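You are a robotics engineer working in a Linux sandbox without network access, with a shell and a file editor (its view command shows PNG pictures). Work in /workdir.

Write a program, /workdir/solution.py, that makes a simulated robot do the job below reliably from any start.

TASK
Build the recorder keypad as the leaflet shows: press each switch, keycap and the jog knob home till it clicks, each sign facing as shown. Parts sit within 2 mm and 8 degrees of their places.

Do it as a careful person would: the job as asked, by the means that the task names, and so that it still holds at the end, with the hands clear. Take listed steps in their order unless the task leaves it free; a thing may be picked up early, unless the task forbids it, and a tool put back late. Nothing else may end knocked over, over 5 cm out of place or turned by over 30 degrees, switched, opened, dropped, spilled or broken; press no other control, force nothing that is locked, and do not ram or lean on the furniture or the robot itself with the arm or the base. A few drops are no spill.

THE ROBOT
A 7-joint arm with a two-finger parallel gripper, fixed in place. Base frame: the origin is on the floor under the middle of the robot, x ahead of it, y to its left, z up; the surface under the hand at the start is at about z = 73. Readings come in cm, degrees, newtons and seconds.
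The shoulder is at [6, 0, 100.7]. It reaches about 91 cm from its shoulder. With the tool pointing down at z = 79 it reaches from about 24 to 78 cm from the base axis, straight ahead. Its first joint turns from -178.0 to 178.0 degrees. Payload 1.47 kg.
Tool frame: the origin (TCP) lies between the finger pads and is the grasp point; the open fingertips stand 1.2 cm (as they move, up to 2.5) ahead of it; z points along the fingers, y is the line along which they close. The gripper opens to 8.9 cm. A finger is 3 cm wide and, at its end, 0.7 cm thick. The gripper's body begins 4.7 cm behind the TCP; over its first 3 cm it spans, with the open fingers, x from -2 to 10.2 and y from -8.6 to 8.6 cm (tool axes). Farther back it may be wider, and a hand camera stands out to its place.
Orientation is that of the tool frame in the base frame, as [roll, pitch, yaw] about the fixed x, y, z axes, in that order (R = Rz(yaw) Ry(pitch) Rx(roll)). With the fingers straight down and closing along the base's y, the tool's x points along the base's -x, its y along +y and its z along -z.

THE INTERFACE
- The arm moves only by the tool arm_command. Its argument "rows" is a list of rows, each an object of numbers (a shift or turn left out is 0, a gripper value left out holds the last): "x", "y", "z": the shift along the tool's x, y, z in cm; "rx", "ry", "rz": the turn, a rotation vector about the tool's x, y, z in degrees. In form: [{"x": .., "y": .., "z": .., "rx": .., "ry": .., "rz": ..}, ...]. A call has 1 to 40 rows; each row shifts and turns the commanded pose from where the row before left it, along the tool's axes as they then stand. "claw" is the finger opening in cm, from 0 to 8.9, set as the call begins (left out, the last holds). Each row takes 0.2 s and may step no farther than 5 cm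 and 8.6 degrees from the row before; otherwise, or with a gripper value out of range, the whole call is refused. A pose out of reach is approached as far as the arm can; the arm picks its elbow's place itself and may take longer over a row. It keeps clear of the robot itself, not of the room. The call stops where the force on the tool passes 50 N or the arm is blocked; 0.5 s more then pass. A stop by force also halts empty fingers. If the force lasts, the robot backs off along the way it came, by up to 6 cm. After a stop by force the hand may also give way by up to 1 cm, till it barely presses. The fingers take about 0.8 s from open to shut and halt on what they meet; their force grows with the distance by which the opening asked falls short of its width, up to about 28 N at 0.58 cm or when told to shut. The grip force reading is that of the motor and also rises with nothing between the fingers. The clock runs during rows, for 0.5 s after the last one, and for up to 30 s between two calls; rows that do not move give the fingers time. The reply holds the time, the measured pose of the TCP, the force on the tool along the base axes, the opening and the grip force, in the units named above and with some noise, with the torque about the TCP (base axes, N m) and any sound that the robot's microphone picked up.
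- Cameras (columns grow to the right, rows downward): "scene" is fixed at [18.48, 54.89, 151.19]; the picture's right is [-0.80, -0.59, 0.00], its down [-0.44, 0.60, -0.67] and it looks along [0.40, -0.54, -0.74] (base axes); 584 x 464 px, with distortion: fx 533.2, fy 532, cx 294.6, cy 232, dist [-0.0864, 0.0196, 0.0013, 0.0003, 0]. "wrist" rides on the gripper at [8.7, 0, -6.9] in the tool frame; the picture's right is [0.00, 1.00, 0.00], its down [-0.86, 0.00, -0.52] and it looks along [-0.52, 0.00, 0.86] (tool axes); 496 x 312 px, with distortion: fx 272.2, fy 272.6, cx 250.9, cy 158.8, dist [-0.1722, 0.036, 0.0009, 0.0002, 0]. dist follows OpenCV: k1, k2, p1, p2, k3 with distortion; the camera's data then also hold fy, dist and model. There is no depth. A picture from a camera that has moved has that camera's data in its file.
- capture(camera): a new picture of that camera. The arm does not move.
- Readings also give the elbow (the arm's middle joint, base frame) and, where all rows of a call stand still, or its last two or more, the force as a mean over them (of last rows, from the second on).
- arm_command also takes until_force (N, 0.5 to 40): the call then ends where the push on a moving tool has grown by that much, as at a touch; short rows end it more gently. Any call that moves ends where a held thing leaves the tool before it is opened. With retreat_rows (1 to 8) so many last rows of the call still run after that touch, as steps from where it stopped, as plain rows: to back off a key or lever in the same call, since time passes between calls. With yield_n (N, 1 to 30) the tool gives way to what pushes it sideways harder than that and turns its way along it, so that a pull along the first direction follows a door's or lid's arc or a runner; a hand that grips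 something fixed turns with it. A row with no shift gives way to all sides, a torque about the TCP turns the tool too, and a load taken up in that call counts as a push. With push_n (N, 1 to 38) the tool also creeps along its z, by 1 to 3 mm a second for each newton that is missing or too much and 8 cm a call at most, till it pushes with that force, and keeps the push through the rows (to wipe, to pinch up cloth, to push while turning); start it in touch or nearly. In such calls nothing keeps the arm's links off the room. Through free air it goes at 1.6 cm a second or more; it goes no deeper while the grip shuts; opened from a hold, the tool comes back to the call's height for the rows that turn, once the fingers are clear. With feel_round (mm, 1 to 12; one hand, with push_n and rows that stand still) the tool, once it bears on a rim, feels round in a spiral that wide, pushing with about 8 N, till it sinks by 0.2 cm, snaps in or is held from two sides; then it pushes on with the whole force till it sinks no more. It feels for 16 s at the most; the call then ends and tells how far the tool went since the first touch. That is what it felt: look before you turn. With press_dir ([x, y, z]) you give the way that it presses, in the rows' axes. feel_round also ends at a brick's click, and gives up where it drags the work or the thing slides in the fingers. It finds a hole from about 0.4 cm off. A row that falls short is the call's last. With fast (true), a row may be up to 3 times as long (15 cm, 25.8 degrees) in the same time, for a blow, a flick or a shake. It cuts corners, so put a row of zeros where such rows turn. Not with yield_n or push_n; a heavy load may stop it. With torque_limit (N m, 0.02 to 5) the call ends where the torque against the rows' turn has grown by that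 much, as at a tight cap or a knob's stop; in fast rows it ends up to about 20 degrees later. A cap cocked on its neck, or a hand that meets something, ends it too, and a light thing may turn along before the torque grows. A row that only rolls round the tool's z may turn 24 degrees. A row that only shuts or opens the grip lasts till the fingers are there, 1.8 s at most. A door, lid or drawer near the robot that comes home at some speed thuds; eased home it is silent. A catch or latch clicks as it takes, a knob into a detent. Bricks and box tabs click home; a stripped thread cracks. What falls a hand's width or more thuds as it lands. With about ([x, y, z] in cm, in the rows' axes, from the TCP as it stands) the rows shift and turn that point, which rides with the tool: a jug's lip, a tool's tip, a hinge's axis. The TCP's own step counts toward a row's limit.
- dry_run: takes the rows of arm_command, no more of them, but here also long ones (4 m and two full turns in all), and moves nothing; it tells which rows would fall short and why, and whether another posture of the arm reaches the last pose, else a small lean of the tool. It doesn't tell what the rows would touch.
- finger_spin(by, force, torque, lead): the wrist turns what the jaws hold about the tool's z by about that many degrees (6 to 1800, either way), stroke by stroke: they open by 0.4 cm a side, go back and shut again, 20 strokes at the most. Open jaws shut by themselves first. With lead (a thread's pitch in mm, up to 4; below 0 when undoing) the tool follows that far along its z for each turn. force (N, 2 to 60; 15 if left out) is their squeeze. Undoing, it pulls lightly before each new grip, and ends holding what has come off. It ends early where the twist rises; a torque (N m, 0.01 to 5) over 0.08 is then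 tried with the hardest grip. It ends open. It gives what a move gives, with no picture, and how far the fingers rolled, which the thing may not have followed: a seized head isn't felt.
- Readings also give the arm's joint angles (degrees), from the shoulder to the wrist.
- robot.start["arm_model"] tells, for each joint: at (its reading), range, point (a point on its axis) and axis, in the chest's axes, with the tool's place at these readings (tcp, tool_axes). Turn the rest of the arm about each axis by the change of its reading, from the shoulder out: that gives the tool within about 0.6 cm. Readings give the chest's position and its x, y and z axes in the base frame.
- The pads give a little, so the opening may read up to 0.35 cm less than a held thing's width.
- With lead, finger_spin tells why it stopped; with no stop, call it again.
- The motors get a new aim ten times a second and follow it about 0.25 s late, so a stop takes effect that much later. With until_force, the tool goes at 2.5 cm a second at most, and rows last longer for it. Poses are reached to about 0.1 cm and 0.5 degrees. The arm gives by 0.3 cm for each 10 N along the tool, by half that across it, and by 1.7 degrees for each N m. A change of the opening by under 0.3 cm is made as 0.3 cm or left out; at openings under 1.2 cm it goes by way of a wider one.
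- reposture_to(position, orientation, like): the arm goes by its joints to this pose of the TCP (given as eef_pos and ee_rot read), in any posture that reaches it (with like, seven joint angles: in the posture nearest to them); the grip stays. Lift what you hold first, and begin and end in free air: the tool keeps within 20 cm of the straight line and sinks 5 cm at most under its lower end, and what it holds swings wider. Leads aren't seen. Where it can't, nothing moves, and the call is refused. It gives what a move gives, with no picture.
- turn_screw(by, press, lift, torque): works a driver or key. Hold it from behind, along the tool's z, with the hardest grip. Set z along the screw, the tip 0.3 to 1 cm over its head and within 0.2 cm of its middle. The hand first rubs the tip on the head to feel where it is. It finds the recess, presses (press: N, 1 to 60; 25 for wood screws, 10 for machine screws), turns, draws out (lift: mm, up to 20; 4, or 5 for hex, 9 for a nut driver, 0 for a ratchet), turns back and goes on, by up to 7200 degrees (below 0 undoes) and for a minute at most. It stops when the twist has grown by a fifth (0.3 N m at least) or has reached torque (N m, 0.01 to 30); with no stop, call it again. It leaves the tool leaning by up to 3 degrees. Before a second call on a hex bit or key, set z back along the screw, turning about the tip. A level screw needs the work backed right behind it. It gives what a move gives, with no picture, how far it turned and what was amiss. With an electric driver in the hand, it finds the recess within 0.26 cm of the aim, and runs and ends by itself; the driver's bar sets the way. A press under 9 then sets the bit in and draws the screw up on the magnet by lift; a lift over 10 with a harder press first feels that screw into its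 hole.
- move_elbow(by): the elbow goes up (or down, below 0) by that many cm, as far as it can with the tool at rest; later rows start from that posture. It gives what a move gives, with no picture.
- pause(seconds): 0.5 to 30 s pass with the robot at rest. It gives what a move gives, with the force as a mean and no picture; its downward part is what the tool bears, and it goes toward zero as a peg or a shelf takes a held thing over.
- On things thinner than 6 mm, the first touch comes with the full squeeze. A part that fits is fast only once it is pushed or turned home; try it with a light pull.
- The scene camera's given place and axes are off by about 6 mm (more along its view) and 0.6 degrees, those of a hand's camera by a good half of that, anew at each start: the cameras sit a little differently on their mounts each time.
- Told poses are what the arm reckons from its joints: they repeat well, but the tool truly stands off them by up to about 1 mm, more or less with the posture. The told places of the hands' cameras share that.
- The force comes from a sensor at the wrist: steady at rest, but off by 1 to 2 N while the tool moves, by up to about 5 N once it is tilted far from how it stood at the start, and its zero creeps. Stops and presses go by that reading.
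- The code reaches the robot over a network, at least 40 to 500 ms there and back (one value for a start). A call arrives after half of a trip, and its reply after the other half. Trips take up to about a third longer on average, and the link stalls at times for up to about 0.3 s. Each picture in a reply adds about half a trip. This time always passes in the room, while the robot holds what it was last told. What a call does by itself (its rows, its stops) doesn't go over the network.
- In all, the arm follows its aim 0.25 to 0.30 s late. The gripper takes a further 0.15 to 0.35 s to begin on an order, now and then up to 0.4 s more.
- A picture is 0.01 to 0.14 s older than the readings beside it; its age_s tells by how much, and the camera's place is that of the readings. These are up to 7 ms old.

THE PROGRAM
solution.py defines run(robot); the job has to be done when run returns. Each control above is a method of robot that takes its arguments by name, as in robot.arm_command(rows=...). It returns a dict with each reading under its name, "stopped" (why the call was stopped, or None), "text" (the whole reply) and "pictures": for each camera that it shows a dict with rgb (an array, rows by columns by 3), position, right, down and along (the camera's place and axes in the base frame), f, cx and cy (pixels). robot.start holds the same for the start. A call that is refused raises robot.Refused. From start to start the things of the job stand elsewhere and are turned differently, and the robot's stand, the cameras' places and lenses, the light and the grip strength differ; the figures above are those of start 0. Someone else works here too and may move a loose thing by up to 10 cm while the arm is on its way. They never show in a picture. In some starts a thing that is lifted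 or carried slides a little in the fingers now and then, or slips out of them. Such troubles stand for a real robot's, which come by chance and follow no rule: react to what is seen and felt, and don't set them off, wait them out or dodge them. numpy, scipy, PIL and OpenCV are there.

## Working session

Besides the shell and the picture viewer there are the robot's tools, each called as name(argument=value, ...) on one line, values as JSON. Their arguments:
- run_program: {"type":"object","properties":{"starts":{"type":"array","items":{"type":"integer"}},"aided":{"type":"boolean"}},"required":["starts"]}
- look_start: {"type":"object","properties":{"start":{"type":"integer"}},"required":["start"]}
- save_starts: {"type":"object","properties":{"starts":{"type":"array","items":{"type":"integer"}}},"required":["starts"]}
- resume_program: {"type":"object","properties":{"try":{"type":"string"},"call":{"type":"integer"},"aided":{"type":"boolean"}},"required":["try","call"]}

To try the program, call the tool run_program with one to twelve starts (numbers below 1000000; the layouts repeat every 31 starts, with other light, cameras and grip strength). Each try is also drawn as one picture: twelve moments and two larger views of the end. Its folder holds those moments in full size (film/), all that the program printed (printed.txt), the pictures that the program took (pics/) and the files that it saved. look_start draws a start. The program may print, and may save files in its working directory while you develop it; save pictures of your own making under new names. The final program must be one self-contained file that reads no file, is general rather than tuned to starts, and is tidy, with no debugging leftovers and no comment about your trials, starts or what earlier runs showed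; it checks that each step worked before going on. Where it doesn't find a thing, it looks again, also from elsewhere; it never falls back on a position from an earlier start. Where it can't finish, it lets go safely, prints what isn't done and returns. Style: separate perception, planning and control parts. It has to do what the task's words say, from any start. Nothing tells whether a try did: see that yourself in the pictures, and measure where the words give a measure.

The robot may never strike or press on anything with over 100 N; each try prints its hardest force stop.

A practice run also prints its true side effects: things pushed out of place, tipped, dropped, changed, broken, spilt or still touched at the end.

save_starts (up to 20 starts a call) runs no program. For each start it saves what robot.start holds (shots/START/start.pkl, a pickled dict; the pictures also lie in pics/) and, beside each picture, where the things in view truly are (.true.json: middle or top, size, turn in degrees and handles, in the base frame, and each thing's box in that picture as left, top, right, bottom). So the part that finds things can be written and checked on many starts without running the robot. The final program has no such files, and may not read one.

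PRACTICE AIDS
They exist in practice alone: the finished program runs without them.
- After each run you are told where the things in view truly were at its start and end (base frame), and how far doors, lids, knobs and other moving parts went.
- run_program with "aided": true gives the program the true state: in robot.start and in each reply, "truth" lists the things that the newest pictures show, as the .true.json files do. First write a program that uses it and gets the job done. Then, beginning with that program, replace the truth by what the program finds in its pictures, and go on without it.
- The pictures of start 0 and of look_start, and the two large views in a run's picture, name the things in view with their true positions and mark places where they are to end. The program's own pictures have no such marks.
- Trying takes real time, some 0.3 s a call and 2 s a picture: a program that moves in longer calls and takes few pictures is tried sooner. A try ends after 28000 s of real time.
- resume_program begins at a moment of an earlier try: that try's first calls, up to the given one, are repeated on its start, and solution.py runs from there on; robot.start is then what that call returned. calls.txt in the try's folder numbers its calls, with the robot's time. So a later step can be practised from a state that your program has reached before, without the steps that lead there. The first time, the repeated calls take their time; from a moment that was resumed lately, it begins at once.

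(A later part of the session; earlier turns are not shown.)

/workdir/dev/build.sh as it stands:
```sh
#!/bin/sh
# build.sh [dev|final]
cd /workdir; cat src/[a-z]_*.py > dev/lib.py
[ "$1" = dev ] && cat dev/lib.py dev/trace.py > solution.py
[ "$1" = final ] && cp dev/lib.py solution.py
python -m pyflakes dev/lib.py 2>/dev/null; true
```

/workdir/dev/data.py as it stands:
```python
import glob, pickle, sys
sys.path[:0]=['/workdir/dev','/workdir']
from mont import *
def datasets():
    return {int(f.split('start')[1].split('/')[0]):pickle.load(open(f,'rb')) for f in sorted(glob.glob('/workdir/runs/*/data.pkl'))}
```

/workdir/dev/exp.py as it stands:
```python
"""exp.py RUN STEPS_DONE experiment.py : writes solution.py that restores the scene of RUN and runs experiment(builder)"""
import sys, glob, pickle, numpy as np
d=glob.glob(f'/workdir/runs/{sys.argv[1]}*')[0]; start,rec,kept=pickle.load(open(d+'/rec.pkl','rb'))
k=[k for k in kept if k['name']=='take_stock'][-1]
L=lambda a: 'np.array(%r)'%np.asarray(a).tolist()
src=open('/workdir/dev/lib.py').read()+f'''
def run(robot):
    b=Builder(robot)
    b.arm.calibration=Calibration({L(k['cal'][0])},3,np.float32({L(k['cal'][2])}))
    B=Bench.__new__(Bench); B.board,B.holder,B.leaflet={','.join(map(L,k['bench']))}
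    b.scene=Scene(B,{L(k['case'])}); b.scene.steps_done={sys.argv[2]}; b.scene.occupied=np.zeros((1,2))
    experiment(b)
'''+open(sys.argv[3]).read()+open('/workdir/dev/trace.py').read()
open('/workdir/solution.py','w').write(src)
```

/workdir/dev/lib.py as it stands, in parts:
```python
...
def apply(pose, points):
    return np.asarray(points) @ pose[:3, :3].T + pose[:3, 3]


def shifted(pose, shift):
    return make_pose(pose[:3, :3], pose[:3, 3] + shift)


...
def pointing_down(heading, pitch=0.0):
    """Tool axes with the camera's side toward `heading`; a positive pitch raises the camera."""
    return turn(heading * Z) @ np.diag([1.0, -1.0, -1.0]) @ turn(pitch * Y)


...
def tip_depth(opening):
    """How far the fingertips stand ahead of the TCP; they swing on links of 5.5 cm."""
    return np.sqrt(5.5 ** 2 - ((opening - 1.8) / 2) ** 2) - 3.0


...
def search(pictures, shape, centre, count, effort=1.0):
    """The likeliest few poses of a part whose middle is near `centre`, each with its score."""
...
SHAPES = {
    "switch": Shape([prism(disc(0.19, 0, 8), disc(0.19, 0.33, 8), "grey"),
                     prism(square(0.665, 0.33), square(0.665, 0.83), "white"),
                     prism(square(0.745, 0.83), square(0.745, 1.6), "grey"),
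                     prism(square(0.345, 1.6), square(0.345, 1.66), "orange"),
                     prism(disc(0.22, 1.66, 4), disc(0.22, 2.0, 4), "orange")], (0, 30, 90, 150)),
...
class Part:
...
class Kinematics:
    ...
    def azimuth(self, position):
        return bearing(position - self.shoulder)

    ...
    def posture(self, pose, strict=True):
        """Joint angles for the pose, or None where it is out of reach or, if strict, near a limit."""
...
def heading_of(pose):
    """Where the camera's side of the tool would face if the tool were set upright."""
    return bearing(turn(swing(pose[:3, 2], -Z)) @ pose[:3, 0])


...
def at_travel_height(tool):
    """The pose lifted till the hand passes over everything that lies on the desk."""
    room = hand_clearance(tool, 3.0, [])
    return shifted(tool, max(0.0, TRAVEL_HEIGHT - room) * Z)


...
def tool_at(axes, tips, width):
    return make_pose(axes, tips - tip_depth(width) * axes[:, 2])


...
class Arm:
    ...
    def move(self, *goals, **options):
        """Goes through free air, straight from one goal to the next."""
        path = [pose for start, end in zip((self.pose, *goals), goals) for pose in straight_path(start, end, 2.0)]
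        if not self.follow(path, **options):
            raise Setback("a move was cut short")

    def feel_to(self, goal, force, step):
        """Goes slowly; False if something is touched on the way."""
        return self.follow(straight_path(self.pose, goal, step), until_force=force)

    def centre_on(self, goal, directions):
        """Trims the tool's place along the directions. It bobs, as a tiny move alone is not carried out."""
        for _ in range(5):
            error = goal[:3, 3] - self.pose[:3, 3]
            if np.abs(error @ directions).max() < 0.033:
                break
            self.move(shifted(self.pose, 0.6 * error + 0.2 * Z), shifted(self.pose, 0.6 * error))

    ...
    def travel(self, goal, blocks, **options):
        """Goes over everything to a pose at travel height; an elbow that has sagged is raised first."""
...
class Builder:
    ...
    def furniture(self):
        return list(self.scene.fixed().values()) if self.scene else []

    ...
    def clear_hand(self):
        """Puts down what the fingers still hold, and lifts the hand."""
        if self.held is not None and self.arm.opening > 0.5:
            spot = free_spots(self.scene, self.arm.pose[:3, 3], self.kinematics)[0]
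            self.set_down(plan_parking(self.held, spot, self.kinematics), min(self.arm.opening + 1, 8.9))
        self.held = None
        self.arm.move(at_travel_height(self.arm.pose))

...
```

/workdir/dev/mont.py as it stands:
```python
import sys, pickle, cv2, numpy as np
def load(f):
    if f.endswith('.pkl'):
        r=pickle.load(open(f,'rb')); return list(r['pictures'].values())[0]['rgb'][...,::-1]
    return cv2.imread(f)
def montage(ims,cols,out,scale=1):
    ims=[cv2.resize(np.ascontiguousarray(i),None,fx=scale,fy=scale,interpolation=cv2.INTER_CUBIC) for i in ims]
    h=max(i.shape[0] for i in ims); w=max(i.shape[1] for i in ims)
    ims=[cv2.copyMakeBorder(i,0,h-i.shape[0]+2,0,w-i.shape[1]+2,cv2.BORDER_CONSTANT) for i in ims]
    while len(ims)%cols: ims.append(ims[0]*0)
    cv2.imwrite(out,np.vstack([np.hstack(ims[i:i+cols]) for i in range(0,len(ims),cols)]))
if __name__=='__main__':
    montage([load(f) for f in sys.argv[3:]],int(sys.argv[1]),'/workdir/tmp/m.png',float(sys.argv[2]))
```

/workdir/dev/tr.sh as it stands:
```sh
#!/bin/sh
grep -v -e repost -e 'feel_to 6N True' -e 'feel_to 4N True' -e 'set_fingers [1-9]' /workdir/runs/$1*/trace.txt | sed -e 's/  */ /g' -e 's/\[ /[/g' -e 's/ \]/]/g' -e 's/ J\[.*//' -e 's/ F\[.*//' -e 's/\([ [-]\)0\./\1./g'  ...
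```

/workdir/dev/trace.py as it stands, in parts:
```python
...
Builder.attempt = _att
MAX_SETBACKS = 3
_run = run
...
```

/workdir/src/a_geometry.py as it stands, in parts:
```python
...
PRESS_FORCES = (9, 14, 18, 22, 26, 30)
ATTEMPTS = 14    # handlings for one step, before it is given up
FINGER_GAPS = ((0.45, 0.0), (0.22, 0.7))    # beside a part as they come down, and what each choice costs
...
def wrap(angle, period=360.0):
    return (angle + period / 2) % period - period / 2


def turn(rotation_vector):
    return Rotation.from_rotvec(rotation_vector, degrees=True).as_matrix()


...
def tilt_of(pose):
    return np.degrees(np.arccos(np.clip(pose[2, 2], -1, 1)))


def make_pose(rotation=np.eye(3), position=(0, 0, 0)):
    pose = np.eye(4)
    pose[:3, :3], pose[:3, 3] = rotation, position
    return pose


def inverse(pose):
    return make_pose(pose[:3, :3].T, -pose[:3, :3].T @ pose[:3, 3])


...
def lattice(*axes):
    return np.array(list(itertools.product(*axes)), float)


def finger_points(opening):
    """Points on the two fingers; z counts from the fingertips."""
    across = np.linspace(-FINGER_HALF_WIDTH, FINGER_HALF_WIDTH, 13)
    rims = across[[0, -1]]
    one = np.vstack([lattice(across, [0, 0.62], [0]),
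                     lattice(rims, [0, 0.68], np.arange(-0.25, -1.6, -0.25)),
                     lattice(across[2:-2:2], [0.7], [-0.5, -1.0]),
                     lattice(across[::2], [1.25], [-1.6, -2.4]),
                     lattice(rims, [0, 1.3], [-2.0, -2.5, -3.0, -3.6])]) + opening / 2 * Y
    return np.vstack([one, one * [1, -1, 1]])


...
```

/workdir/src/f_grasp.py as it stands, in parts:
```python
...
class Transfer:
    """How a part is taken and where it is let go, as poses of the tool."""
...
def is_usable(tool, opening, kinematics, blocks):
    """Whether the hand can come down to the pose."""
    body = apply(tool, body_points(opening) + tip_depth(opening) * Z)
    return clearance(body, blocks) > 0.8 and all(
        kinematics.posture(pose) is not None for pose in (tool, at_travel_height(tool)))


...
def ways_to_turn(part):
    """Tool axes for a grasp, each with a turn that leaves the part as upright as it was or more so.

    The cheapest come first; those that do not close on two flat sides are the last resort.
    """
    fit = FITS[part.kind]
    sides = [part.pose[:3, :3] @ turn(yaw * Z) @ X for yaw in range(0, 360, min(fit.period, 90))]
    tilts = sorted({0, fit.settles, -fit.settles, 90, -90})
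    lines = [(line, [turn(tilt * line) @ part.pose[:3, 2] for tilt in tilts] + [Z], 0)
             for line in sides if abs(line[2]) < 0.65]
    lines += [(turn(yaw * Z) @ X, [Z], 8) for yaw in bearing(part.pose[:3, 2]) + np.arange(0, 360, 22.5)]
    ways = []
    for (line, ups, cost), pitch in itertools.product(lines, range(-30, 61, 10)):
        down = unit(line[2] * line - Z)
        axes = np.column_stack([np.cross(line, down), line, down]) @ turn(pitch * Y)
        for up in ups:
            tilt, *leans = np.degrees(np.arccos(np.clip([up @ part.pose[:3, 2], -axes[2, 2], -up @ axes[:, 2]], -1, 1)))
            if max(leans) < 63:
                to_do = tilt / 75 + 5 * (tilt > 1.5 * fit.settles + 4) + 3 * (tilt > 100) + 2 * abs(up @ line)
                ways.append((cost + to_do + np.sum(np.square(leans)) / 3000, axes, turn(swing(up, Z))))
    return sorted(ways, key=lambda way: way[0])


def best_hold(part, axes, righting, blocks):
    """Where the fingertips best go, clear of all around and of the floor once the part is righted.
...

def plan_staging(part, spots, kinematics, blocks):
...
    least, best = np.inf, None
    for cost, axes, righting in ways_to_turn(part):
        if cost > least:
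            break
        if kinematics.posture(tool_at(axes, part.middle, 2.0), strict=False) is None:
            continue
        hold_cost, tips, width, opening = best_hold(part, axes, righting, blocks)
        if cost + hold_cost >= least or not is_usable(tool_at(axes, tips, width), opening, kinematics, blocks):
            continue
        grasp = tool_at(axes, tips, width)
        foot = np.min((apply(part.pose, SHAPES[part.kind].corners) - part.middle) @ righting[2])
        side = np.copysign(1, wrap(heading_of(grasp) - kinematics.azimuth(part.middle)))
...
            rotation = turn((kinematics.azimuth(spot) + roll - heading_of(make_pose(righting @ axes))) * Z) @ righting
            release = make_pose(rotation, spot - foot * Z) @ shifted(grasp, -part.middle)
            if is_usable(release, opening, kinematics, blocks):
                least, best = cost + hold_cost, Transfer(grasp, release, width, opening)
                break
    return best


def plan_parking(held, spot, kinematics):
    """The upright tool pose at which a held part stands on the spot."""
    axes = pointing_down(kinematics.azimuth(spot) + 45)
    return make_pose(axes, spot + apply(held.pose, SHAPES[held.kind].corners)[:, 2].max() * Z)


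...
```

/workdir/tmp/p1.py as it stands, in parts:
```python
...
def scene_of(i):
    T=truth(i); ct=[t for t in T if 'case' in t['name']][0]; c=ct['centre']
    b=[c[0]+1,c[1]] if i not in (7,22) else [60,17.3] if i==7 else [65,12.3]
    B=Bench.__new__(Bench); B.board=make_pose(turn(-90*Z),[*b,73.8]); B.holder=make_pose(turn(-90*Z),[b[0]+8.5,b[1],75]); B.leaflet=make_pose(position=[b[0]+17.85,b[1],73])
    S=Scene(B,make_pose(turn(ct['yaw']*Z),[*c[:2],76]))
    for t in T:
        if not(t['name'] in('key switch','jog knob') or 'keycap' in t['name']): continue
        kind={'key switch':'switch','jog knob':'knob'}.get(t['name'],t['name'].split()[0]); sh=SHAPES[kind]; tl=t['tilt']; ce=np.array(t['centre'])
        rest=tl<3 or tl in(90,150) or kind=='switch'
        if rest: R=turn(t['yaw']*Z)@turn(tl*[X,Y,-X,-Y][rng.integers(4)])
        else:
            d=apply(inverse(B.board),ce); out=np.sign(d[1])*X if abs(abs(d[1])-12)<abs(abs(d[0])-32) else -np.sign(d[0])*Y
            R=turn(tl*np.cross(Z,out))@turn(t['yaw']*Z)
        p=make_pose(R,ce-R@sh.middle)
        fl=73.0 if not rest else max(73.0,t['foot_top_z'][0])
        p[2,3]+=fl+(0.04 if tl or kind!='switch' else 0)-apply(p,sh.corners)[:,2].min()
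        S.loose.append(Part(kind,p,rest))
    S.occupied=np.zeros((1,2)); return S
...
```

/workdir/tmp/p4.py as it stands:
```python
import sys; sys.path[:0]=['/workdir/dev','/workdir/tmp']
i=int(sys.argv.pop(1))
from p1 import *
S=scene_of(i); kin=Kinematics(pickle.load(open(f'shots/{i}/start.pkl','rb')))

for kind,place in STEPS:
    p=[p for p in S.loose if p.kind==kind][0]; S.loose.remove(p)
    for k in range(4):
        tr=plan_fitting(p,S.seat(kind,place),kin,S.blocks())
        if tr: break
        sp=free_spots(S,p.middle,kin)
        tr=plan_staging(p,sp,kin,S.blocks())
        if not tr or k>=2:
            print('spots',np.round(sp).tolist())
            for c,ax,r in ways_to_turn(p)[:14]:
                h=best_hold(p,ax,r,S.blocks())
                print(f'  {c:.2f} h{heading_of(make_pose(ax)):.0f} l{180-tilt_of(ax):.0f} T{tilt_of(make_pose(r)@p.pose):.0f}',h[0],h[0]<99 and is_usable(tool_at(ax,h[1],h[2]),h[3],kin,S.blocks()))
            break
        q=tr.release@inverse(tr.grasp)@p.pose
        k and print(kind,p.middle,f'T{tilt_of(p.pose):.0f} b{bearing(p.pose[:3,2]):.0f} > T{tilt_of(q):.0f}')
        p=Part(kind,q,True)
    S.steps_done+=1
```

```bash
cd /workdir; sh dev/tr.sh 018 | grep -v -e 'fit_edges [0-9]* .*share' -e 'plan_fitting None' | sed 's/| err.*//' | awk '/ATTEMPT switch 5/{f=1} f||/2.5N|SETB|heard|HAND/' | cut -c1-170
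```

```text
[71 111s p23] sight HAND d[-.03 . .] a4.9 s1.10 
[74 117s p23] feel_to 2.5N False e[.01 .01 -.23]
[82 130s p24] heard snap 14
[95 150s p28] sight HAND d[-.01 . .] a7.0 s1.11 
[102 160s p28] feel_to 2.5N False e[-.01 .06 -.28]
[110 173s p29] heard snap 14
[124 194s p33] sight HAND d[-.02 . .] a4.7 s1.19 
[127 200s p33] feel_to 2.5N False e[-.04 . -.35]
[135 213s p34] heard snap 14
[148 234s p38] sight HAND d[-.07 . .] a4.1 s1.28 
[154 244s p38] feel_to 2.5N False e[-.01 .01 -.26]
[162 256s p39] heard snap 14
[163 258s p39] ATTEMPT switch 5
[167 262s p41] confirm 2 switch[60.81 -5.86 74.81] y179 T0r s4.8 
[167 262s p41] plan_fitting h-1>90 lean0>0 w1.56 o2.46 in[.3 -. 3.47] T>0 at[59.54 5.91] 
[169 266s p42] sight d[.01 -. -.] a0.9 s2.51 
[171 270s p42] feel_to 4N False e[-.06 .01 -.41]
[171 270s p42] SETBACK the fingers met something on their way down
[190 293s p50] take_stock kno[49. 31.]27.4 whi[63. -10.]10.9 yel[64. 26.]8.9 red[57. -12.]8.2 gre[51. -31.]7.9 bla[44. 21.]5.7 blu[45. 3.]4.8 swi[64. -2.]3.9 swi[61. -6.]
[190 293s p50] ATTEMPT switch 5
[194 307s p52] confirm 2 switch[64.45 -1.71 74.54] y100 T90r s3.6 
[196 310s p53] confirm 3 switch[64.45 -1.72 74.52] y4 T90r s3.9 
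[196 310s p53] plan_staging h10>76 lean10>10 w1.56 o2.46 in[.18 . 2.99] T>90 at[43.6 -5.66] 
[198 315s p54] sight d[.01 .02 .] a0.8 s1.88 
[203 324s p54] set_fingers .00>1.57
[210 337s p54] feel_to 2N False e[.1 -.06 -.48]
[212 340s p54] ATTEMPT switch 5
[216 343s p56] confirm 2 switch[43.42 -5.89 73.73] y109 T90r s6.5 
[218 346s p57] confirm 3 switch[43.42 -5.88 73.74] y-15 T90r s6.0 
[218 346s p57] plan_staging h75>64 lean60>30 w1.56 o2.46 in[-.2 . 3.58] T>0 at[44.19 -12.58] 
[220 350s p58] sight d[-.03 -.02 -.06] a0.8 s2.39 
[223 355s p58] set_fingers .00>1.57
[228 366s p58] feel_to 2N False e[-.26 -.03 -.56]
[230 369s p58] ATTEMPT switch 5
[234 372s p60] confirm 2 switch[43.26 -14.34 73.99] y-26 T0r s5.0 
[234 372s p60] plan_fitting h64>90 lean0>0 w1.56 o2.46 in[.3 . 3.47] T>0 at[59.54 5.91] 
[236 375s p61] sight d[.01 .01 .] a0.1 s3.05 
[240 382s p61] set_fingers .00>1.57
[243 386s p62] sight HAND d[.02 . .] a4.9 s1.38 
[250 396s p62] feel_to 2.5N False e[.03 . -.49]
[256 404s p62] feel_to 2.5N False e[-.04 . -.55]
[260 410s p62] feel_to 2.5N False e[-.04 . -.31]
[264 414s p63] sight d[.04 -.07 .] a1.1 s1.94 
[266 419s p63] feel_to 2N False e[-.01 .01 -.26]
[268 423s p63] heard snap 14
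[269 425s p63] ATTEMPT switch 6
[273 428s p65] confirm 2 switch[60.82 -5.88 74.76] y89 T0r s4.7 
[273 428s p65] plan_fitting h-1>90 lean0>0 w1.56 o2.46 in[.3 . 3.47] T>0 at[59.55 3.54] 
[275 432s p66] sight d[. . -.] a1.2 s2.63 
[277 437s p66] feel_to 4N False e[-.07 -.04 -.45]
[277 437s p66] SETBACK the fingers met something on their way down
[296 459s p74] take_stock kno[49. 31.]25.2 whi[63. -10.]10.9 yel[64. 26.]8.8 red[57. -12.]8.3 gre[51. -31.]8.3 blu[45. 3.]7.7 bla[44. 21.]6.8 swi[61. -6.]3.7 5s
[296 459s p74] ATTEMPT switch 6
[300 471s p76] confirm 2 switch[60.81 -5.83 74.78] y-91 T0r s5.9 
[300 471s p76] plan_fitting h-1>90 lean0>0 w1.56 o2.46 in[.3 -. 3.47] T>0 at[59.55 3.54] 
[302 476s p77] sight d[.03 .02 .] a1.1 s3.58 
[304 480s p77] feel_to 4N False e[-.02 -.03 -.45]
[304 480s p77] SETBACK the fingers met something on their way down
[325 506s p85] take_stock kno[49. 31.]27.9 whi[63. -10.]10.7 yel[64. 26.]9.0 gre[51. -31.]8.2 red[57. -12.]7.8 blu[45. 3.]6.6 bla[44. 21.]6.1 swi[61. -6.]4.1 6s
[325 506s p85] ATTEMPT switch 6
[329 519s p87] confirm 2 switch[60.85 -5.86 74.84] y179 T0r s6.4 
[329 519s p87] plan_fitting h-1>90 lean0>0 w1.56 o2.46 in[.3 . 3.47] T>0 at[59.55 3.54] 
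[331 523s p88] sight d[-.02 . -.] a0.3 s3.27 
[334 528s p88] set_fingers .00>1.57
[338 534s p88] heard thud None
[338 534s p88] STOP stopped in row 3: the held thing left the tool; the commanded pose is now the measured one [.5, -.6, -.8]
[338 534s p88] SETBACK a move was cut short
[338 534s p88] ntimeError: too many setbacks
```

```bash
cd /workdir; cat > dev/calls.py <<'E'
import sys,glob,pickle
d=glob.glob(f'/workdir/runs/{sys.argv[1]}*')[0]; start,rec,kept=pickle.load(open(d+'/rec.pkl','rb'))
for a in sys.argv[2:]:
    lo,hi=(list(map(int,a.split('-')))*2)[:2]
    for i in range(lo,hi+1):
        n,kw,r=rec[i-1]
        if n=='capture': print(i,n); continue
        print(i,len(kw.get('rows',[])),{k:v for k,v in kw.items() if k!='rows'},*[r.get(k) for k in('t','eef_pos','ee_rot','ft_force','torque','gripper_width','heard')],str(r.get('stopped'))[:30])
E
python dev/calls.py 018 170-171 276-277 303-304 332-338; ls runs/018*/pics/*_wrist.png | sed -n '42,44p;89p' | xargs python dev/mont.py 2 1.3
```

```text
170 5 {} 268.2 [60.47, -5.85, 79.33] [-179.6, 0.1, -0.6] [-0.1, -0.2, -0.3] [0.03, -0.02, -0.01] 2.48 None None
171 7 {'until_force': 4} 270.5 [60.46, -5.86, 77.69] [-180.0, -0.1, -1.1] [-0.3, -0.2, 0.9] [0.06, 0.04, 0.01] 2.48 None stopped in row 7: the force on
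276 5 {} 434.5 [60.52, -5.85, 79.21] [179.7, -0.2, -1.0] [0.5, -0.7, -0.3] [0.11, 0.06, 0.0] 2.48 None None
277 7 {'until_force': 4} 436.8 [60.45, -5.84, 77.68] [-179.8, 0.1, -0.9] [-0.6, -0.5, 0.9] [0.11, 0.01, 0.01] 2.48 None stopped in row 7: the force on
303 5 {} 478.0 [60.59, -5.85, 79.22] [-179.6, 0.2, -1.0] [0.3, -0.4, 0.1] [0.07, 0.04, -0.01] 2.48 None None
304 7 {'until_force': 4} 480.3 [60.51, -5.82, 77.7] [-179.9, -0.1, -1.0] [-0.4, -0.8, 1.3] [0.14, 0.07, 0.01] 2.48 None stopped in row 7: the force on
332 5 {} 524.9 [60.57, -5.8, 79.36] [180.0, 0.0, -0.6] [0.4, -0.4, 0.0] [0.06, 0.05, -0.01] 2.48 None None
333 7 {'until_force': 4} 527.0 [60.42, -5.86, 77.26] [180.0, 0.0, -0.6] [0.3, -0.6, -0.1] [0.1, 0.05, -0.01] 2.48 None None
334 1 {'claw': 0.0} 528.5 [60.44, -5.87, 77.29] [180.0, 0.0, -0.6] [0.2, -0.7, 0.3] [0.08, 0.02, -0.01] 1.57 None None
335 5 {} 530.2 [60.52, -5.95, 82.25] [180.0, 0.0, -0.6] [0.1, -0.6, 0.3] [0.08, 0.01, -0.01] 1.57 None None
336 3 {} 531.5 [60.49, -5.88, 87.25] [-180.0, 0.1, -0.6] [0.3, -0.7, -0.1] [0.09, 0.05, -0.01] 1.57 None None
337 0 {'position': [60.52, -5.95, 87.26717477313466], 'orientation': [180.0, 0.0, -0.5999999999999881], 'like': [-6.204830923129493, 20.516197498394384, 0.0, 106.37365747647843, -0.007468339886054837, 53.09419965838014, -5.614874318451314]} 533.1 [60.49, -5.94, 87.24] [179.9, -0.1, -0.4] [0.6, -1.0, -0.3] [0.15, 0.09, -0.01] 1.57 None None
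338 12 {} 534.5 [60.21, -4.82, 85.98] [179.9, 0.0, 23.1] [0.5, -0.6, -0.8] [0.09, 0.08, -0.02] 0.0 thud stopped in row 3: the held thi
```

View /workdir/tmp/m.png

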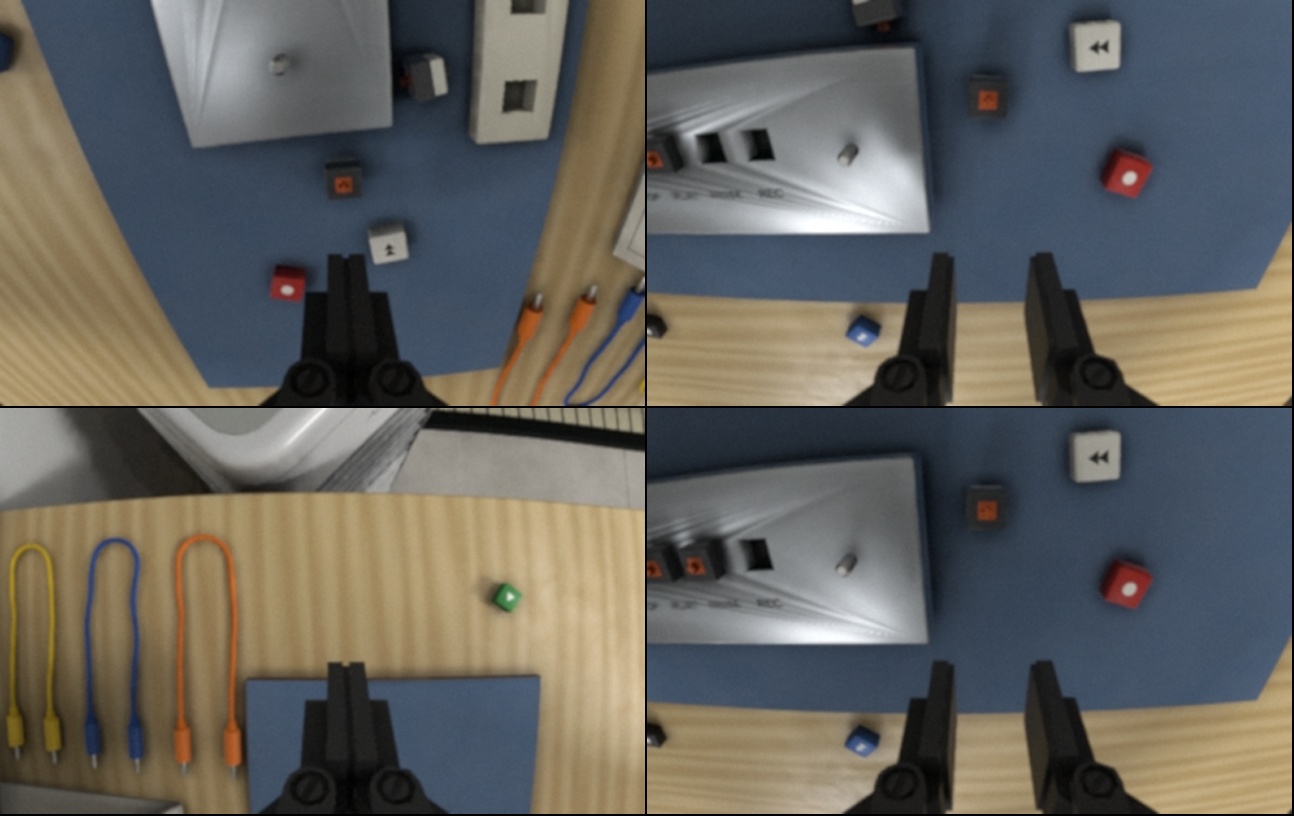

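```bash
cd /workdir; cat > tmp/e2.py <<'E'
def experiment(b):
    S=b.scene; a=b.arm; w=2.46; edge=apply(S.case,[0,-4,0]); out=[]
    def probe(h,d):
        t=tool_at(pointing_down(h),edge-d*X,w)
        a.move(shifted(t,.7*Z)); a.centre_on(shifted(t,.7*Z),X)
        ok=a.feel_to(shifted(t,-2.1*Z),2,.12)
        r=(round(edge[0]-a.pose[0,3],2),round(edge[2]-a.pose[2,3]+tip_depth(w),2),ok)
        a.move(shifted(t,.7*Z)); return r
    a.travel(at_travel_height(tool_at(pointing_down(90),edge-2*X,w)),b.furniture(),claw=w)
    for d in (1.9,1.65,1.45,1.3,1.15,1.0,.85,.7,.55):
        r=probe(90,w/2+d); print('y',round(r[0]-a.opening/2,2),*r[1:])
    a.travel(at_travel_height(tool_at(pointing_down(0),edge-2*X,w)),b.furniture(),claw=w)
    for d in (2.0,1.8,1.65,1.55,1.45,1.3):
        print('x',*probe(0,d))
    b.clear_hand()
E
python dev/exp.py 016 3 tmp/e2.py
```

```text
(no output)
```

resume_program(try="016_start0", call=196)

```text
start 0: the program ran to its end; ended at 412 s after 58 calls; force stops 0; side effects: none; picture: runs/019_start0/film.png
truly, at the start (base frame, cm): keypad case middle [59.0, 7.3, 75.4], turned -90.0 degrees; key switch middle [73.4, 27.3, 74.0], turned -91.0 degrees; key switch middle [64.6, -1.7, 74.6], turned -170.0 degrees; key switch middle [67.6, -7.1, 74.8], turned -164.0 degrees; key switch middle [71.9, 20.9, 74.8], turned 24.0 degrees; key switch middle [71.1, -9.5, 74.8], turned 121.0 degrees; key switch middle [60.9, -5.8, 74.8], turned -1.0 degrees; white keycap middle [62.9, -10.1, 74.3], turned -83.0 degrees; blue keycap middle [45.1, 2.6, 73.5], turned 137.0 degrees; black keycap middle [44.0, 21.2, 73.5], turned 167.0 degrees; green keycap middle [51.2, -31.0, 73.5], turned 56.0 degrees; yellow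 keycap middle [64.4, 26.1, 74.3], turned -145.0 degrees; red keycap middle [57.2, -12.4, 74.3], turned -17.0 degrees; jog knob middle [48.6, 30.8, 74.5], turned -19.0 degrees; orange patch plug middle [73.2, -18.9, 73.6], turned 180.0 degrees; orange patch lead middle [75.3, -28.9, 73.3]
truly, at the end (base frame, cm): keypad case middle [59.0, 7.3, 75.4], turned -90.0 degrees; key switch middle [59.6, 13.5, 76.2], turned -90.0 degrees; key switch middle [42.2, 11.8, 73.8], turned -117.0 degrees; key switch middle [71.9, 20.9, 74.8], turned 24.0 degrees; key switch middle [59.6, 11.1, 76.2], turned 180.0 degrees; key switch middle [59.6, 15.9, 76.2], turned 90.0 degrees; blue keycap middle [45.1, 2.6, 73.5], turned 137.0 degrees; black keycap middle [44.0, 21.2, 73.5], turned 167.0 degrees; green keycap middle [51.2, -31.0, 73.5], turned 56.0 degrees; yellow keycap middle [64.4, 26.1, 74.3], turned -145.0 degrees; red keycap middle [57.2, -12.4, 74.3], turned -17.0 degrees; jog knob middle [48.6, 30.8, 74.5], turned -19.0 degrees; blue work board middle [60.0, 7.3, 73.4], turned -90.0 degrees; switch holder middle [68.5, 7.3, 74.4], turned -90.0 degrees; keypad leaflet middle [87.5, 7.3, 86.3], turned -90.0 degrees; green patch plug middle [73.2, 33.3, 73.6], turned 180.0 degrees
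y 1.88 2.18 True
y 1.55 2.2 True
y 1.34 2.14 True
y 1.3 0.81 False
y 1.03 0.84 False
y 0.86 0.82 False
y 0.78 0.83 False
y 0.63 0.17 False
y 0.51 0.07 False
x 2.01 2.15 True
x 1.8 2.25 True
x 1.6 2.1 True
x 1.54 2.16 True
x 1.42 1.63 False
x 1.29 0.03 False
```

```bash
cd /workdir; cat > tmp/e2.py <<'E'
def experiment(b):
    S=b.scene; a=b.arm; w=2.46; edge=np.array([42,-38.7,73.0])
    for h,ds in ((0,np.arange(.5,8,.3)),(90,np.arange(.5,4.6,.3))):
        a.travel(at_travel_height(tool_at(pointing_down(h),edge,w)),b.furniture(),claw=w)
        z=0; out=[]
        for d in ds:
            t=tool_at(pointing_down(h),edge-d*Y,w)
            a.move(shifted(a.pose,.5*Z),shifted(t,(.5-z)*Z))
            ok=a.feel_to(shifted(t,-6.5*Z),2,.2)
            z=edge[2]-a.pose[2,3]+tip_depth(w)
            out.append(f"{edge[1]-a.pose[1,3]-(h==0)*w/2:.2f}:{z:.2f}")
            if ok: break
        print(h,*out)
        a.move(shifted(a.pose,8*Z))
    b.clear_hand()
E
python dev/exp.py 016 3 tmp/e2.py
```

```text
(no output)
```

resume_program(try="016_start0", call=196)

```text
start 0: the program ran to its end; ended at 409 s after 65 calls; force stops 0; side effects: none; picture: runs/020_start0/film.png
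truly, at the start (base frame, cm): keypad case middle [59.0, 7.3, 75.4], turned -90.0 degrees; key switch middle [73.4, 27.3, 74.0], turned -91.0 degrees; key switch middle [64.6, -1.7, 74.6], turned -170.0 degrees; key switch middle [67.6, -7.1, 74.8], turned -164.0 degrees; key switch middle [71.9, 20.9, 74.8], turned 24.0 degrees; key switch middle [71.1, -9.5, 74.8], turned 121.0 degrees; key switch middle [60.9, -5.8, 74.8], turned -1.0 degrees; white keycap middle [62.9, -10.1, 74.3], turned -83.0 degrees; blue keycap middle [45.1, 2.6, 73.5], turned 137.0 degrees; black keycap middle [44.0, 21.2, 73.5], turned 167.0 degrees; green keycap middle [51.2, -31.0, 73.5], turned 56.0 degrees; yellow keycap middle [64.4, 26.1, 74.3], turned -145.0 degrees; red keycap middle [57.2, -12.4, 74.3], turned -17.0 degrees; jog knob middle [48.6, 30.8, 74.5], turned -19.0 degrees; orange patch plug middle [73.2, -18.9, 73.6], turned 180.0 degrees; orange patch lead middle [75.3, -28.9, 73.3]
truly, at the end (base frame, cm): keypad case middle [59.0, 7.3, 75.4], turned -90.0 degrees; key switch middle [59.6, 13.5, 76.2], turned -90.0 degrees; key switch middle [42.2, 11.8, 73.8], turned -117.0 degrees; key switch middle [67.6, -7.1, 74.8], turned -164.0 degrees; key switch middle [71.9, 20.9, 74.8], turned 24.0 degrees; key switch middle [59.6, 11.1, 76.2], turned 180.0 degrees; key switch middle [59.6, 15.9, 76.2], turned 90.0 degrees; white keycap middle [62.9, -10.1, 74.3], turned -83.0 degrees; blue keycap middle [45.1, 2.6, 73.5], turned 137.0 degrees; black keycap middle [44.0, 21.2, 73.5], turned 167.0 degrees; green keycap middle [51.2, -31.0, 73.5], turned 56.0 degrees; yellow keycap middle [64.4, 26.1, 74.3], turned -145.0 degrees; red keycap middle [57.2, -12.4, 74.3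], turned -17.0 degrees; jog knob middle [48.6, 30.8, 74.5], turned -19.0 degrees; cooler cool button middle [64.8, -60.0, 76.0], slid to -0.0 (shut 0.0, open 0.1); cooler speed button middle [61.8, -63.2, 76.0], slid to -0.0 (shut 0.0, open 0.1)
truly, parts that move: cooler cool button slides from 0 (shut) to 1 (open) mm: -0 at the start, -0 to -0 on the way, -0 at the end; cooler swing button slides from 0 (shut) to 1 (open) mm: -0 at the start, -0 to -0 on the way, -0 at the end; seventh cooler louvre turns from 0 (shut) to 35 (open) degrees: 0 at the start, 0 to 0 on the way, 0 at the end; cooler speed button slides from 0 (shut) to 1 (open) mm: -0 at the start, -0 to -0 on the way, -0 at the end; sixth cooler louvre turns from 0 (shut) to 35 (open) degrees: 0 at the start, 0 to 0 on the way, 0 at the end; cooler power button slides from 0 (shut) to 1 (open) mm: -0 at the start, -0 to -0 on the way, -0 at the end
0 -0.73:0.00 -0.41:-0.01 -0.13:0.01 0.14:0.00 0.49:0.00 0.78:0.00 1.10:0.00 1.31:-0.01 1.71:0.80 1.98:0.80 2.24:0.76 2.57:4.35 2.86:4.61 3.26:5.04 3.51:5.29 3.84:5.61 4.10:5.75 4.33:5.84 4.77:6.09 5.08:6.25 5.33:6.39 5.54:6.42
90 0.48:-0.02 0.75:-0.02 1.23:-0.01 1.34:0.00 1.65:0.00 2.03:-0.01 2.27:0.01 2.65:6.34
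```

```bash
cd /workdir
python - <<'E'
p='/workdir/src/a_geometry.py'; s=open(p).read()
a=s.index("    one = np.vstack([lattice(across, [0, 0.62]"); b=s.index("    return np.vstack([one, one")
s=s[:a]+'''    one = np.vstack([lattice(across, [0, 0.66], [0]), lattice(rims, [0, 0.68], [-0.27, -0.54, -0.8]),
                     lattice(across, [1.33], [-0.8]), lattice(across[::2], [1.0], [-0.8]),
                     lattice(across[2:-2:2], [1.33], [-1.4, -2.2]),
                     lattice(rims, [0, 1.33], [-1.1, -1.4, -1.8, -2.3, -2.9, -3.6])]) + opening / 2 * Y
'''+s[b:]
s=s.replace('"""Points on the two fingers; z counts from the fingertips."""','"""Points on the two fingers, which thicken 0.8 cm behind their tips; z counts from the tips."""')
open(p,'w').write(s)
E
sh dev/build.sh dev;  time python tmp/p1.py 2>&1 | sed -e 's/ [0-5]s)/)/g' | cut -c1-200
```

```text
0: swi(T0>0/l10) swi(T90>90/l20B T90>90/l0 T90>0/l60 8s) 
1: swi(T0>0/l0) whi(T32>30/l14) kno(T21>0/l20) 
2: swi(T0>0/l10) gre(T0>0/l0) 
3: swi(T0>0/l20) swi(T150>150/l10n T150>90/l10 T90>0/l60) swi(T0>0/l20) whi(T0>0/l0) 
4: swi(T90>0/l50) swi(T0>0/l0) swi(T90>90/l20 T90>0/l60) swi(T90>90/l0 T90>0/l60) 
5: swi(T90>90/l0 T90>90/l0 T90>90/l0 T90>90/l0 T90>90/l0) swi(T0>0/l10) red(T90>30/l0) 
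6: swi(T0>0/l10) swi(T90>90/l0n T90>0/l60) swi(T0>0/l10) yel(T23>0/l27) kno(T15>0/l10) 
7: swi(T0>0/l20) swi(T90>90/l10 T90>0/l60) 
8: red(T32>30/l1) 
9: swi(T0>0/l10) swi(T0>0/l10) swi(T90>90/l0 T90>0/l60) bla(T24>0/l15) 
10: swi(T90>90/l0 T90>0/l60) kno(T13>0/l10) 
11: swi(T150>90/l10 T90>0/l60) swi(T150>150/l10 T150>90/l10 T90>0/l60) whi(T41>30/l14) 
12: swi(T90>90/l0 T90>0/l60) whi(T0>0/l20) blu(T90>30/l0) 
13: swi(T0>0/l20) swi(T0>0/l10) swi(T90>90/l0 T90>0/l60) whi(T23>0/l13) yel(T0>0/l10) 
14: swi(T0>0/l0) swi(T0>0/l0 6s) 
15: swi(T0>0/l10) swi(T0>0/l10) swi(T0>0/l20) whi(T31>30/l14) yel(T0>0/l30) 
16: swi(T0>0/l10) 
17: swi(T30>0/l36n) swi(T150>150/l20 T150>90/l10 T90>0/l60) swi(T0>0/l10) swi(T0>0/l10) whi(T32>30/l15) 
18: swi(T90>90/l20 T90>0/l60) bla(T38>0/l26) 
19: blu(T28>0/l15) bla(T90>30/l0) 
20: swi(T0>0/l10) swi(T0>0/l10) swi(T150>90/l20 T90>0/l60) swi(T0>0/l0 6s) blu(T40>30/l21) yel(T0>0/l20) kno(T0>0/l10) 
21: swi(T90>90/l10 T90>0/l60) swi(T150>90/l60 T90>0/l60) swi(T150>150/l20 T150>90/l10 T90>0/l60) swi(T0>0/l10) swi(T90>90/l10 T90>0/l60) 
22: swi(T0>0/l20) swi(T0 FAIL[74.7  3.3 74. ]4s) swi(T150>90/l0 T90>0/l60) swi(T0 FAIL[74.8 17.4 74. ]8s) whi(T0 FAIL[74.5  11.1  73.56]3s) yel(T0 FAIL[74.   21.8  73.56]3s) kno(T13>0/l10) 
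23: swi(T150>150/l20 T150>90/l10 T90>0/l60) swi(T0>0/l10) swi(T0>0/l10) 
24: swi(T0>0/l10) swi(T0>0/l0) swi(T0>0/l20) whi(T0>0/l20) yel(T0>0/l10) 
25: swi(T0>0/l0) yel(T0>0/l10) red(T36>30/l15) 
26: swi(T90>0/l50) yel(T0>0/l10) 
27: swi(T0>0/l10) swi(T0>0/l0) swi(T0>0/l0) 
28: swi(T0>0/l10) swi(T90>90/l0 T90>0/l60) swi(T90>90/l10n T90>0/l60) swi(T90>90/l0 T90>0/l60) swi(T0>0/l10) gre(T38>30/l13) 
29: swi(T0>0/l10) swi(T0>0/l10) yel(T0>0/l20) 
30: swi(T90>90/l20B T90>90/l0 T90>0/l60 7s) bla(T30>0/l24) 
138
real	2m55.186s
user	2m36.651s
sys	0m15.131s
```

```bash
cd /workdir; sed -i 's/else \[65,12.3\]/else [60,12.3]/' tmp/p1.py; python - <<'E'
import sys; sys.path[:0]=['/workdir/dev']
from parts import *
S=pickle.load(open('tmp/scenes.pkl','rb')); print(S[53][2].board[:3,3],S[53][2].holder[:3,3],S[53][2].leaflet[:3,3],S[53][1][:3,3])
E
for s in 0 1 2 3; do python tmp/p4.py 5 $s; done | head -24
```

```text
[59.97 12.2  73.8 ] [68.44 12.21 75.  ] [78.12 12.3  73.  ] [47.73 -1.91 75.75]
switch [ 60.08 -14.51  74.55] T90 b80 > T0
```

```bash
cd /workdir; python - <<'E'
p='/workdir/src/f_grasp.py'; s=open(p).read()
a=s.index("def plan_staging("); b=s.index("def plan_parking(")
s=s[:a]+'''def plan_release(part, grasp, righting, opening, spots, kinematics, blocks):
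    """The tool pose at which to let go, or None; a part laid on its side has to be easy to take again."""
    foot = np.min((apply(part.pose, SHAPES[part.kind].corners) - part.middle) @ righting[2])
    side = np.copysign(1, wrap(heading_of(grasp) - kinematics.azimuth(part.middle)))
    heading, second_best = heading_of(make_pose(righting) @ grasp), None
    for spot, roll in itertools.product(spots, side * np.array([85, -85, 55, -55, 20, 115, -115])):
        rotation = turn((kinematics.azimuth(spot) + roll - heading) * Z) @ righting
        release = make_pose(rotation, spot - foot * Z) @ shifted(grasp, -part.middle)
        if is_usable(release, opening, kinematics, blocks):
            laid = Part(part.kind, release @ inverse(grasp) @ part.pose)
            if abs(tilt_of(laid.pose) - 90) > 10 or plan_staging(laid, spots, kinematics, blocks, REGRASP_COST):
                return release
            second_best = release if second_best is None else second_best
    return second_best


def plan_staging(part, spots, kinematics, blocks, cost_limit=np.inf):
    """A transfer to one of the free spots that turns the part toward upright on the way, or None."""
    best = None
    for cost, axes, righting in ways_to_turn(part):
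        if cost > cost_limit:
            break
        if kinematics.posture(tool_at(axes, part.middle, 2.0), strict=False) is None:
            continue
        hold_cost, tips, width, opening = best_hold(part, axes, righting, blocks)
        if cost + hold_cost < cost_limit and is_usable(grasp := tool_at(axes, tips, width), opening, kinematics, blocks):
            release = plan_release(part, grasp, righting, opening, spots, kinematics, blocks)
            if release is not None:
                cost_limit, best = cost + hold_cost, Transfer(grasp, release, width, opening)
    return best


'''+s[b:]
s=s.replace("tilt / 75 + 5 * (tilt > 1.5 * fit.settles + 4)","tilt / 75 + REGRASP_COST * (tilt > 1.5 * fit.settles + 4)")
open(p,'w').write(s)
p='/workdir/src/a_geometry.py'; s=open(p).read()
s=s.replace("ATTEMPTS = 14","REGRASP_COST = 5.0\nATTEMPTS = 14")
open(p,'w').write(s)
E
sed -i 's/^MAX_SETBACKS = 3/MAX_SETBACKS = 6/' dev/trace.py; sh dev/build.sh dev; (python tmp/p1.py 0 > tmp/o1 2>&1 &  python tmp/p1.py 1 > tmp/o2 2>&1; wait); cat tmp/o1 tmp/o2 | grep -e FAIL -e '90>90.\{1,6\} T90>90' -e Error -e '[0-9][0-9]s' | cut -c1-200
```

```text
0: swi(T0>0/l10 1s) swi(T90>90/l20B T90>0/l30 11s) 
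5: swi(T90>90/l0 T90>90/l0 T90>0/l60 1s) swi(T0>0/l10 2s) red(T90>30/l0 0s) 
0: swi(T0>0/l10 1s) swi(T90>90/l20B T90>0/l30 11s) 
```

run_program(starts=[16], aided=true)

```text
start 16: the program ran to its end; ended at 895 s after 625 calls; force stops 0; side effects: none; picture: runs/021_start16/film.png
truly, at the start (base frame, cm): keypad case middle [59.0, 12.3, 75.4], turned -90.0 degrees; key switch middle [74.0, 6.0, 74.0], turned -179.0 degrees; key switch middle [59.8, -3.3, 74.8], turned -23.0 degrees; key switch middle [70.3, -3.4, 74.8], turned -146.0 degrees; key switch middle [65.6, 15.4, 74.8], turned 149.0 degrees; key switch middle [70.3, 28.6, 74.8], turned 154.0 degrees; key switch middle [68.5, -9.3, 74.8], turned 137.0 degrees; white keycap middle [74.1, -4.6, 73.5], turned -52.0 degrees; blue keycap middle [44.1, 27.2, 73.5], turned -163.0 degrees; black keycap middle [56.9, 31.3, 74.3], turned -143.0 degrees; green keycap middle [52.0, -14.3, 74.3], turned -57.0 degrees; yellow keycap middle [62.5, 29.3, 74.3], turned -99.0 degrees; red keycap middle [60.7, -12.2, 74.3], turned -118.0 degrees; jog knob middle [54.5, 36.8, 74.5], turned 180.0 degrees; blue work board middle [60.0, 12.3, 73.4], turned -90.0 degrees
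truly, at the end (base frame, cm): keypad case middle [59.1, 12.3, 75.4], turned -90.0 degrees; key switch middle [59.7, 8.9, 76.2], turned 90.0 degrees; white keycap middle [59.7, 20.9, 77.4], turned -89.0 degrees; blue keycap middle [59.7, 18.5, 77.4], turned -89.0 degrees; black keycap middle [59.7, 16.1, 77.4], turned -89.0 degrees; green keycap middle [59.7, 13.7, 77.4], turned -89.0 degrees; yellow keycap middle [59.7, 11.3, 77.4], turned -90.0 degrees; red keycap middle [59.7, 8.9, 77.4], turned -90.0 degrees; jog knob middle [59.3, 4.7, 76.8], turned 153.0 degrees; blue work board middle [60.0, 12.3, 73.4], turned -90.0 degrees; switch holder middle [68.5, 12.3, 74.4], turned -90.0 degrees; orange patch plug middle [73.2, -13.9, 73.6], turned 180.0 degrees; keypad leaflet middle [87.8, 11.7, 86.3], turned -93.0 degrees; orange patch plug middle [77.4, -13.9, 73.6], turned 180.0 degrees; blue patch plug middle [81.6, -13.9, 73.6], turned 180.0 degrees; blue patch plug middle [85.8, -13.9, 73.6], turned 180.0 degrees
switch 5: a move was cut short; looking again
The keypad is built: all 13 parts clicked home.
```

```bash
cd /workdir; cat > dev/ts.sh <<'E'
#!/bin/sh
# one line per attempt
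sh /workdir/dev/tr.sh $1 | python3 -c "
import sys,re
out=''
for l in sys.stdin:
    m=re.match(r'\[(\d+) (\d+)s p(\d+)\] (.*)',l)
    if not m: out+='\n'+l.rstrip(); continue
    n,t,p,r=m.groups(); w=r.split()
    if w[0]=='ATTEMPT': out+=f'\n{n} {t}s p{p} {w[1][:3]}{w[2] if w[2].isdigit() else str()}:'
    elif w[0]=='confirm': c=re.search(r'T\S+ s\S+',r); out=re.sub(r' C2\(\S+ \S+\)\S*$','',out)+f' C{w[1]}({c.group() if c else None})'+''.join(re.findall(r'\|.*(T\d+)',r))
    elif w[0].startswith('plan_') and w[1]!='None': out+=f' {w[0][5:8]}({w[1]} {w[2][4:]} {w[4]})'
    elif w[0]=='sight':
        d=re.search(r'd\[(.*?)\] a(\S+) s(\S+)',r); v=[float(x+'0') for x in d[1].split()]; out+=f' {\"H\" if w[1]==\"HAND\" else \"S\"}({sum(x*x for x in v)**.5:.2f},{float(d[2]):.0f},{float(d[3]):.1f})'.replace('(0.','(.')
    elif w[0]=='feel_to': out+=f' f{w[1][:-1]}'+(w[2][0] if w[2]=='True' else '')+'='+r.split(']')[0].split()[-1]
    elif w[0]=='set_fingers': out+=' g'+w[1].split('>')[1]
    elif w[0]=='heard': out+=f' {w[1]}@{w[-1]}'
    elif w[0]=='fit_edges':
        if w[1]=='1': out+=' case'+r.split('share')[1].split()[0]
    elif w[0]=='take_stock': out+=' stock '+' '.join(re.sub(r'\[.*?\]','',' '.join(w[1:])).split())
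    elif not w[0].startswith('plan_'): out+=' '+r.strip()[:70]
print(out)"
E
sh dev/ts.sh 021
```

```text
 stock kno31.9 whi10.6 gre9.8 bla9.4 yel8.8 red8.7 blu7.7 swi5.4 swi5.3 swi5.0 swi5.0 swi4.9 swi4.9 6s
36 43s p16 swi1: C2(T0r s6.5)T0 fit(h64>90 0>0 o2.46) S(.04,1,2.3) g1.56 H(.09,5,1.1) case.92 f2.5=-.45 f2.5=-.45 f2.5=-.51 f2.5=-.52 f2.5=-.43 f2.5=-.16 S(.06,1,1.6) f2=-.38 snap@14
87 124s p21 swi2: C2(T0r s6.7)T0 fit(h46>90 0>0 o2.46) S(.04,0,3.1) g1.56 H(.01,5,1.3) case.91 f2.5=-.66 f2.5=-.63 f2.5=-.68 f2.5=-.72 f2.5=-.73 f2.5=-.72 f2.5=-.37 S(.08,2,1.6) f2=-.21 snap@14
136 188s p26 swi3: C2(T0r s6.5)T0 fit(h35>90 0>0 o2.46) S(.02,0,3.2) g1.56 H(.07,6,1.2) case.93 f2.5=-.59 f2.5=-.58 f2.5=-.64 f2.5=-.71 f2.5=-.55 f2.5=-.31 S(.04,1,1.6) f2=-.26 snap@18
182 251s p31 swi4: C2(T0r s5.7)T0 fit(h90>90 0>0 o2.46) S(.00,0,2.2) g1.56 H(.00,5,1.4) case.94 f2.5=-.56 f2.5=-.55 f2.5=-.71 f2.5=-.67 f2.5=-.6 f2.5=-.34 S(.04,0,1.6) f2=-.19 snap@18
228 312s p36 swi5: C2(T0r s4.5)T0 sta(h149>103 0>0 o2.46) S(.04,2,1.5) g1.56 STOP stopped in row 8: the held thing left the tool; the commanded pos SETBACK a move was cut short stock kno32.2 whi10.8 gre9.5 bla9.1 red8.8 yel8.7 blu7.2 swi5.0 swi2.3 swi1.9 6s
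259 351s p47 swi5: C2(T0r s5.6)T0 fit(h67>90 0>0 o2.46) S(.01,0,3.5) g1.56 H(.04,5,1.9) case.89 f2.5=-.61 f2.5=-.63 f2.5=-.7 f2.5=-.7 f2.5=-.73 f2.5=-.55 f2.5=-.36 S(.05,0,1.7) f2=-.21 snap@18
304 419s p52 swi6: C3(T90r s6.2)T90 sta(h-58>-58 60>30 o2.46) sta(h6>-58 0>0 o2.46) S(.05,0,2.6) g1.56 f2=-.54
322 448s p56 swi6: C3(T90r s5.9)T90 sta(h-59>-79 60>30 o2.46) S(.10,1,2.5) g1.56 f2=-.49
344 480s p60 swi6: C2(T0r s5.1)T0 fit(h11>90 0>0 o2.46) S(.06,0,4.0) g1.56 H(.01,6,1.9) case.97 f2.5=-.58 f2.5=-.65 f2.5=-.7 f2.5=-.67 f2.5=-.74 f2.5=-.58 f2.5=-.37 S(.08,0,1.8) f2=-.19 snap@14
390 544s p65 whi: C2(T0r s10.8)T0 sta(h-141>-79 0>0 o2.70) S(.06,1,2.3) g1.79 f2=-.56
406 574s p68 whi: C2(T0r s10.5)T0 fit(h11>-90 0>0 o2.70) S(.04,0,1.8) g1.79 H(.03,4,1.1) case.81 f2.5=-.25 S(.03,1,1.7) f2=-.22 snap@18
436 618s p73 blu: C2(T0r s8.6)T0 fit(h17>90 0>0 o2.70) S(.04,0,2.4) g1.79 H(.15,1,1.2) case.75 f2.5=-.22 S(.04,0,1.8) f2=-.26 snap@18
464 659s p78 bla: C2(T0r s10.2)T0 fit(h38>90 0>0 o2.70) S(.02,0,3.1) g1.79 H(.01,0,1.1) case.71 f2.5=-.35 S(.03,1,2.1) f2=-.11 snap@14
492 699s p83 gre: C2(T0r s10.1)T0 fit(h-56>-90 0>0 o2.70) S(.03,0,3.5) g1.79 H(.00,3,1.3) case.78 f2.5=-.29 S(.02,0,1.9) f2=-.2 snap@18
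519 740s p88 yel: C2(T0r s10.0)T0 fit(h81>90 0>0 o2.70) S(.03,0,2.3) g1.85 H(.13,5,1.1) case.88 f2.5=-.14 S(.07,1,1.8) f2=-.36 snap@14
544 779s p93 red: C2(T0r s9.5)T0 fit(h62>90 0>0 o2.70) S(.04,0,4.1) g1.79 H(.07,0,1.0) case.88 f2.5=-.35 S(.06,0,2.3) f2=-.16 snap@18
570 815s p98 jog: C2(T0r s28.8)T0 fit(h116>90 0>0 o5.10) S(.04,1,2.5) g4.16 H(.05,1,0.8) case1.00 f2.5=-.96 f2.5=-.96 f2.5=-1.01 f2.5=-1.02 f2.5=-1. f2.5=-.21 S(.09,1,2.4) f2=-.34 snap@22
```

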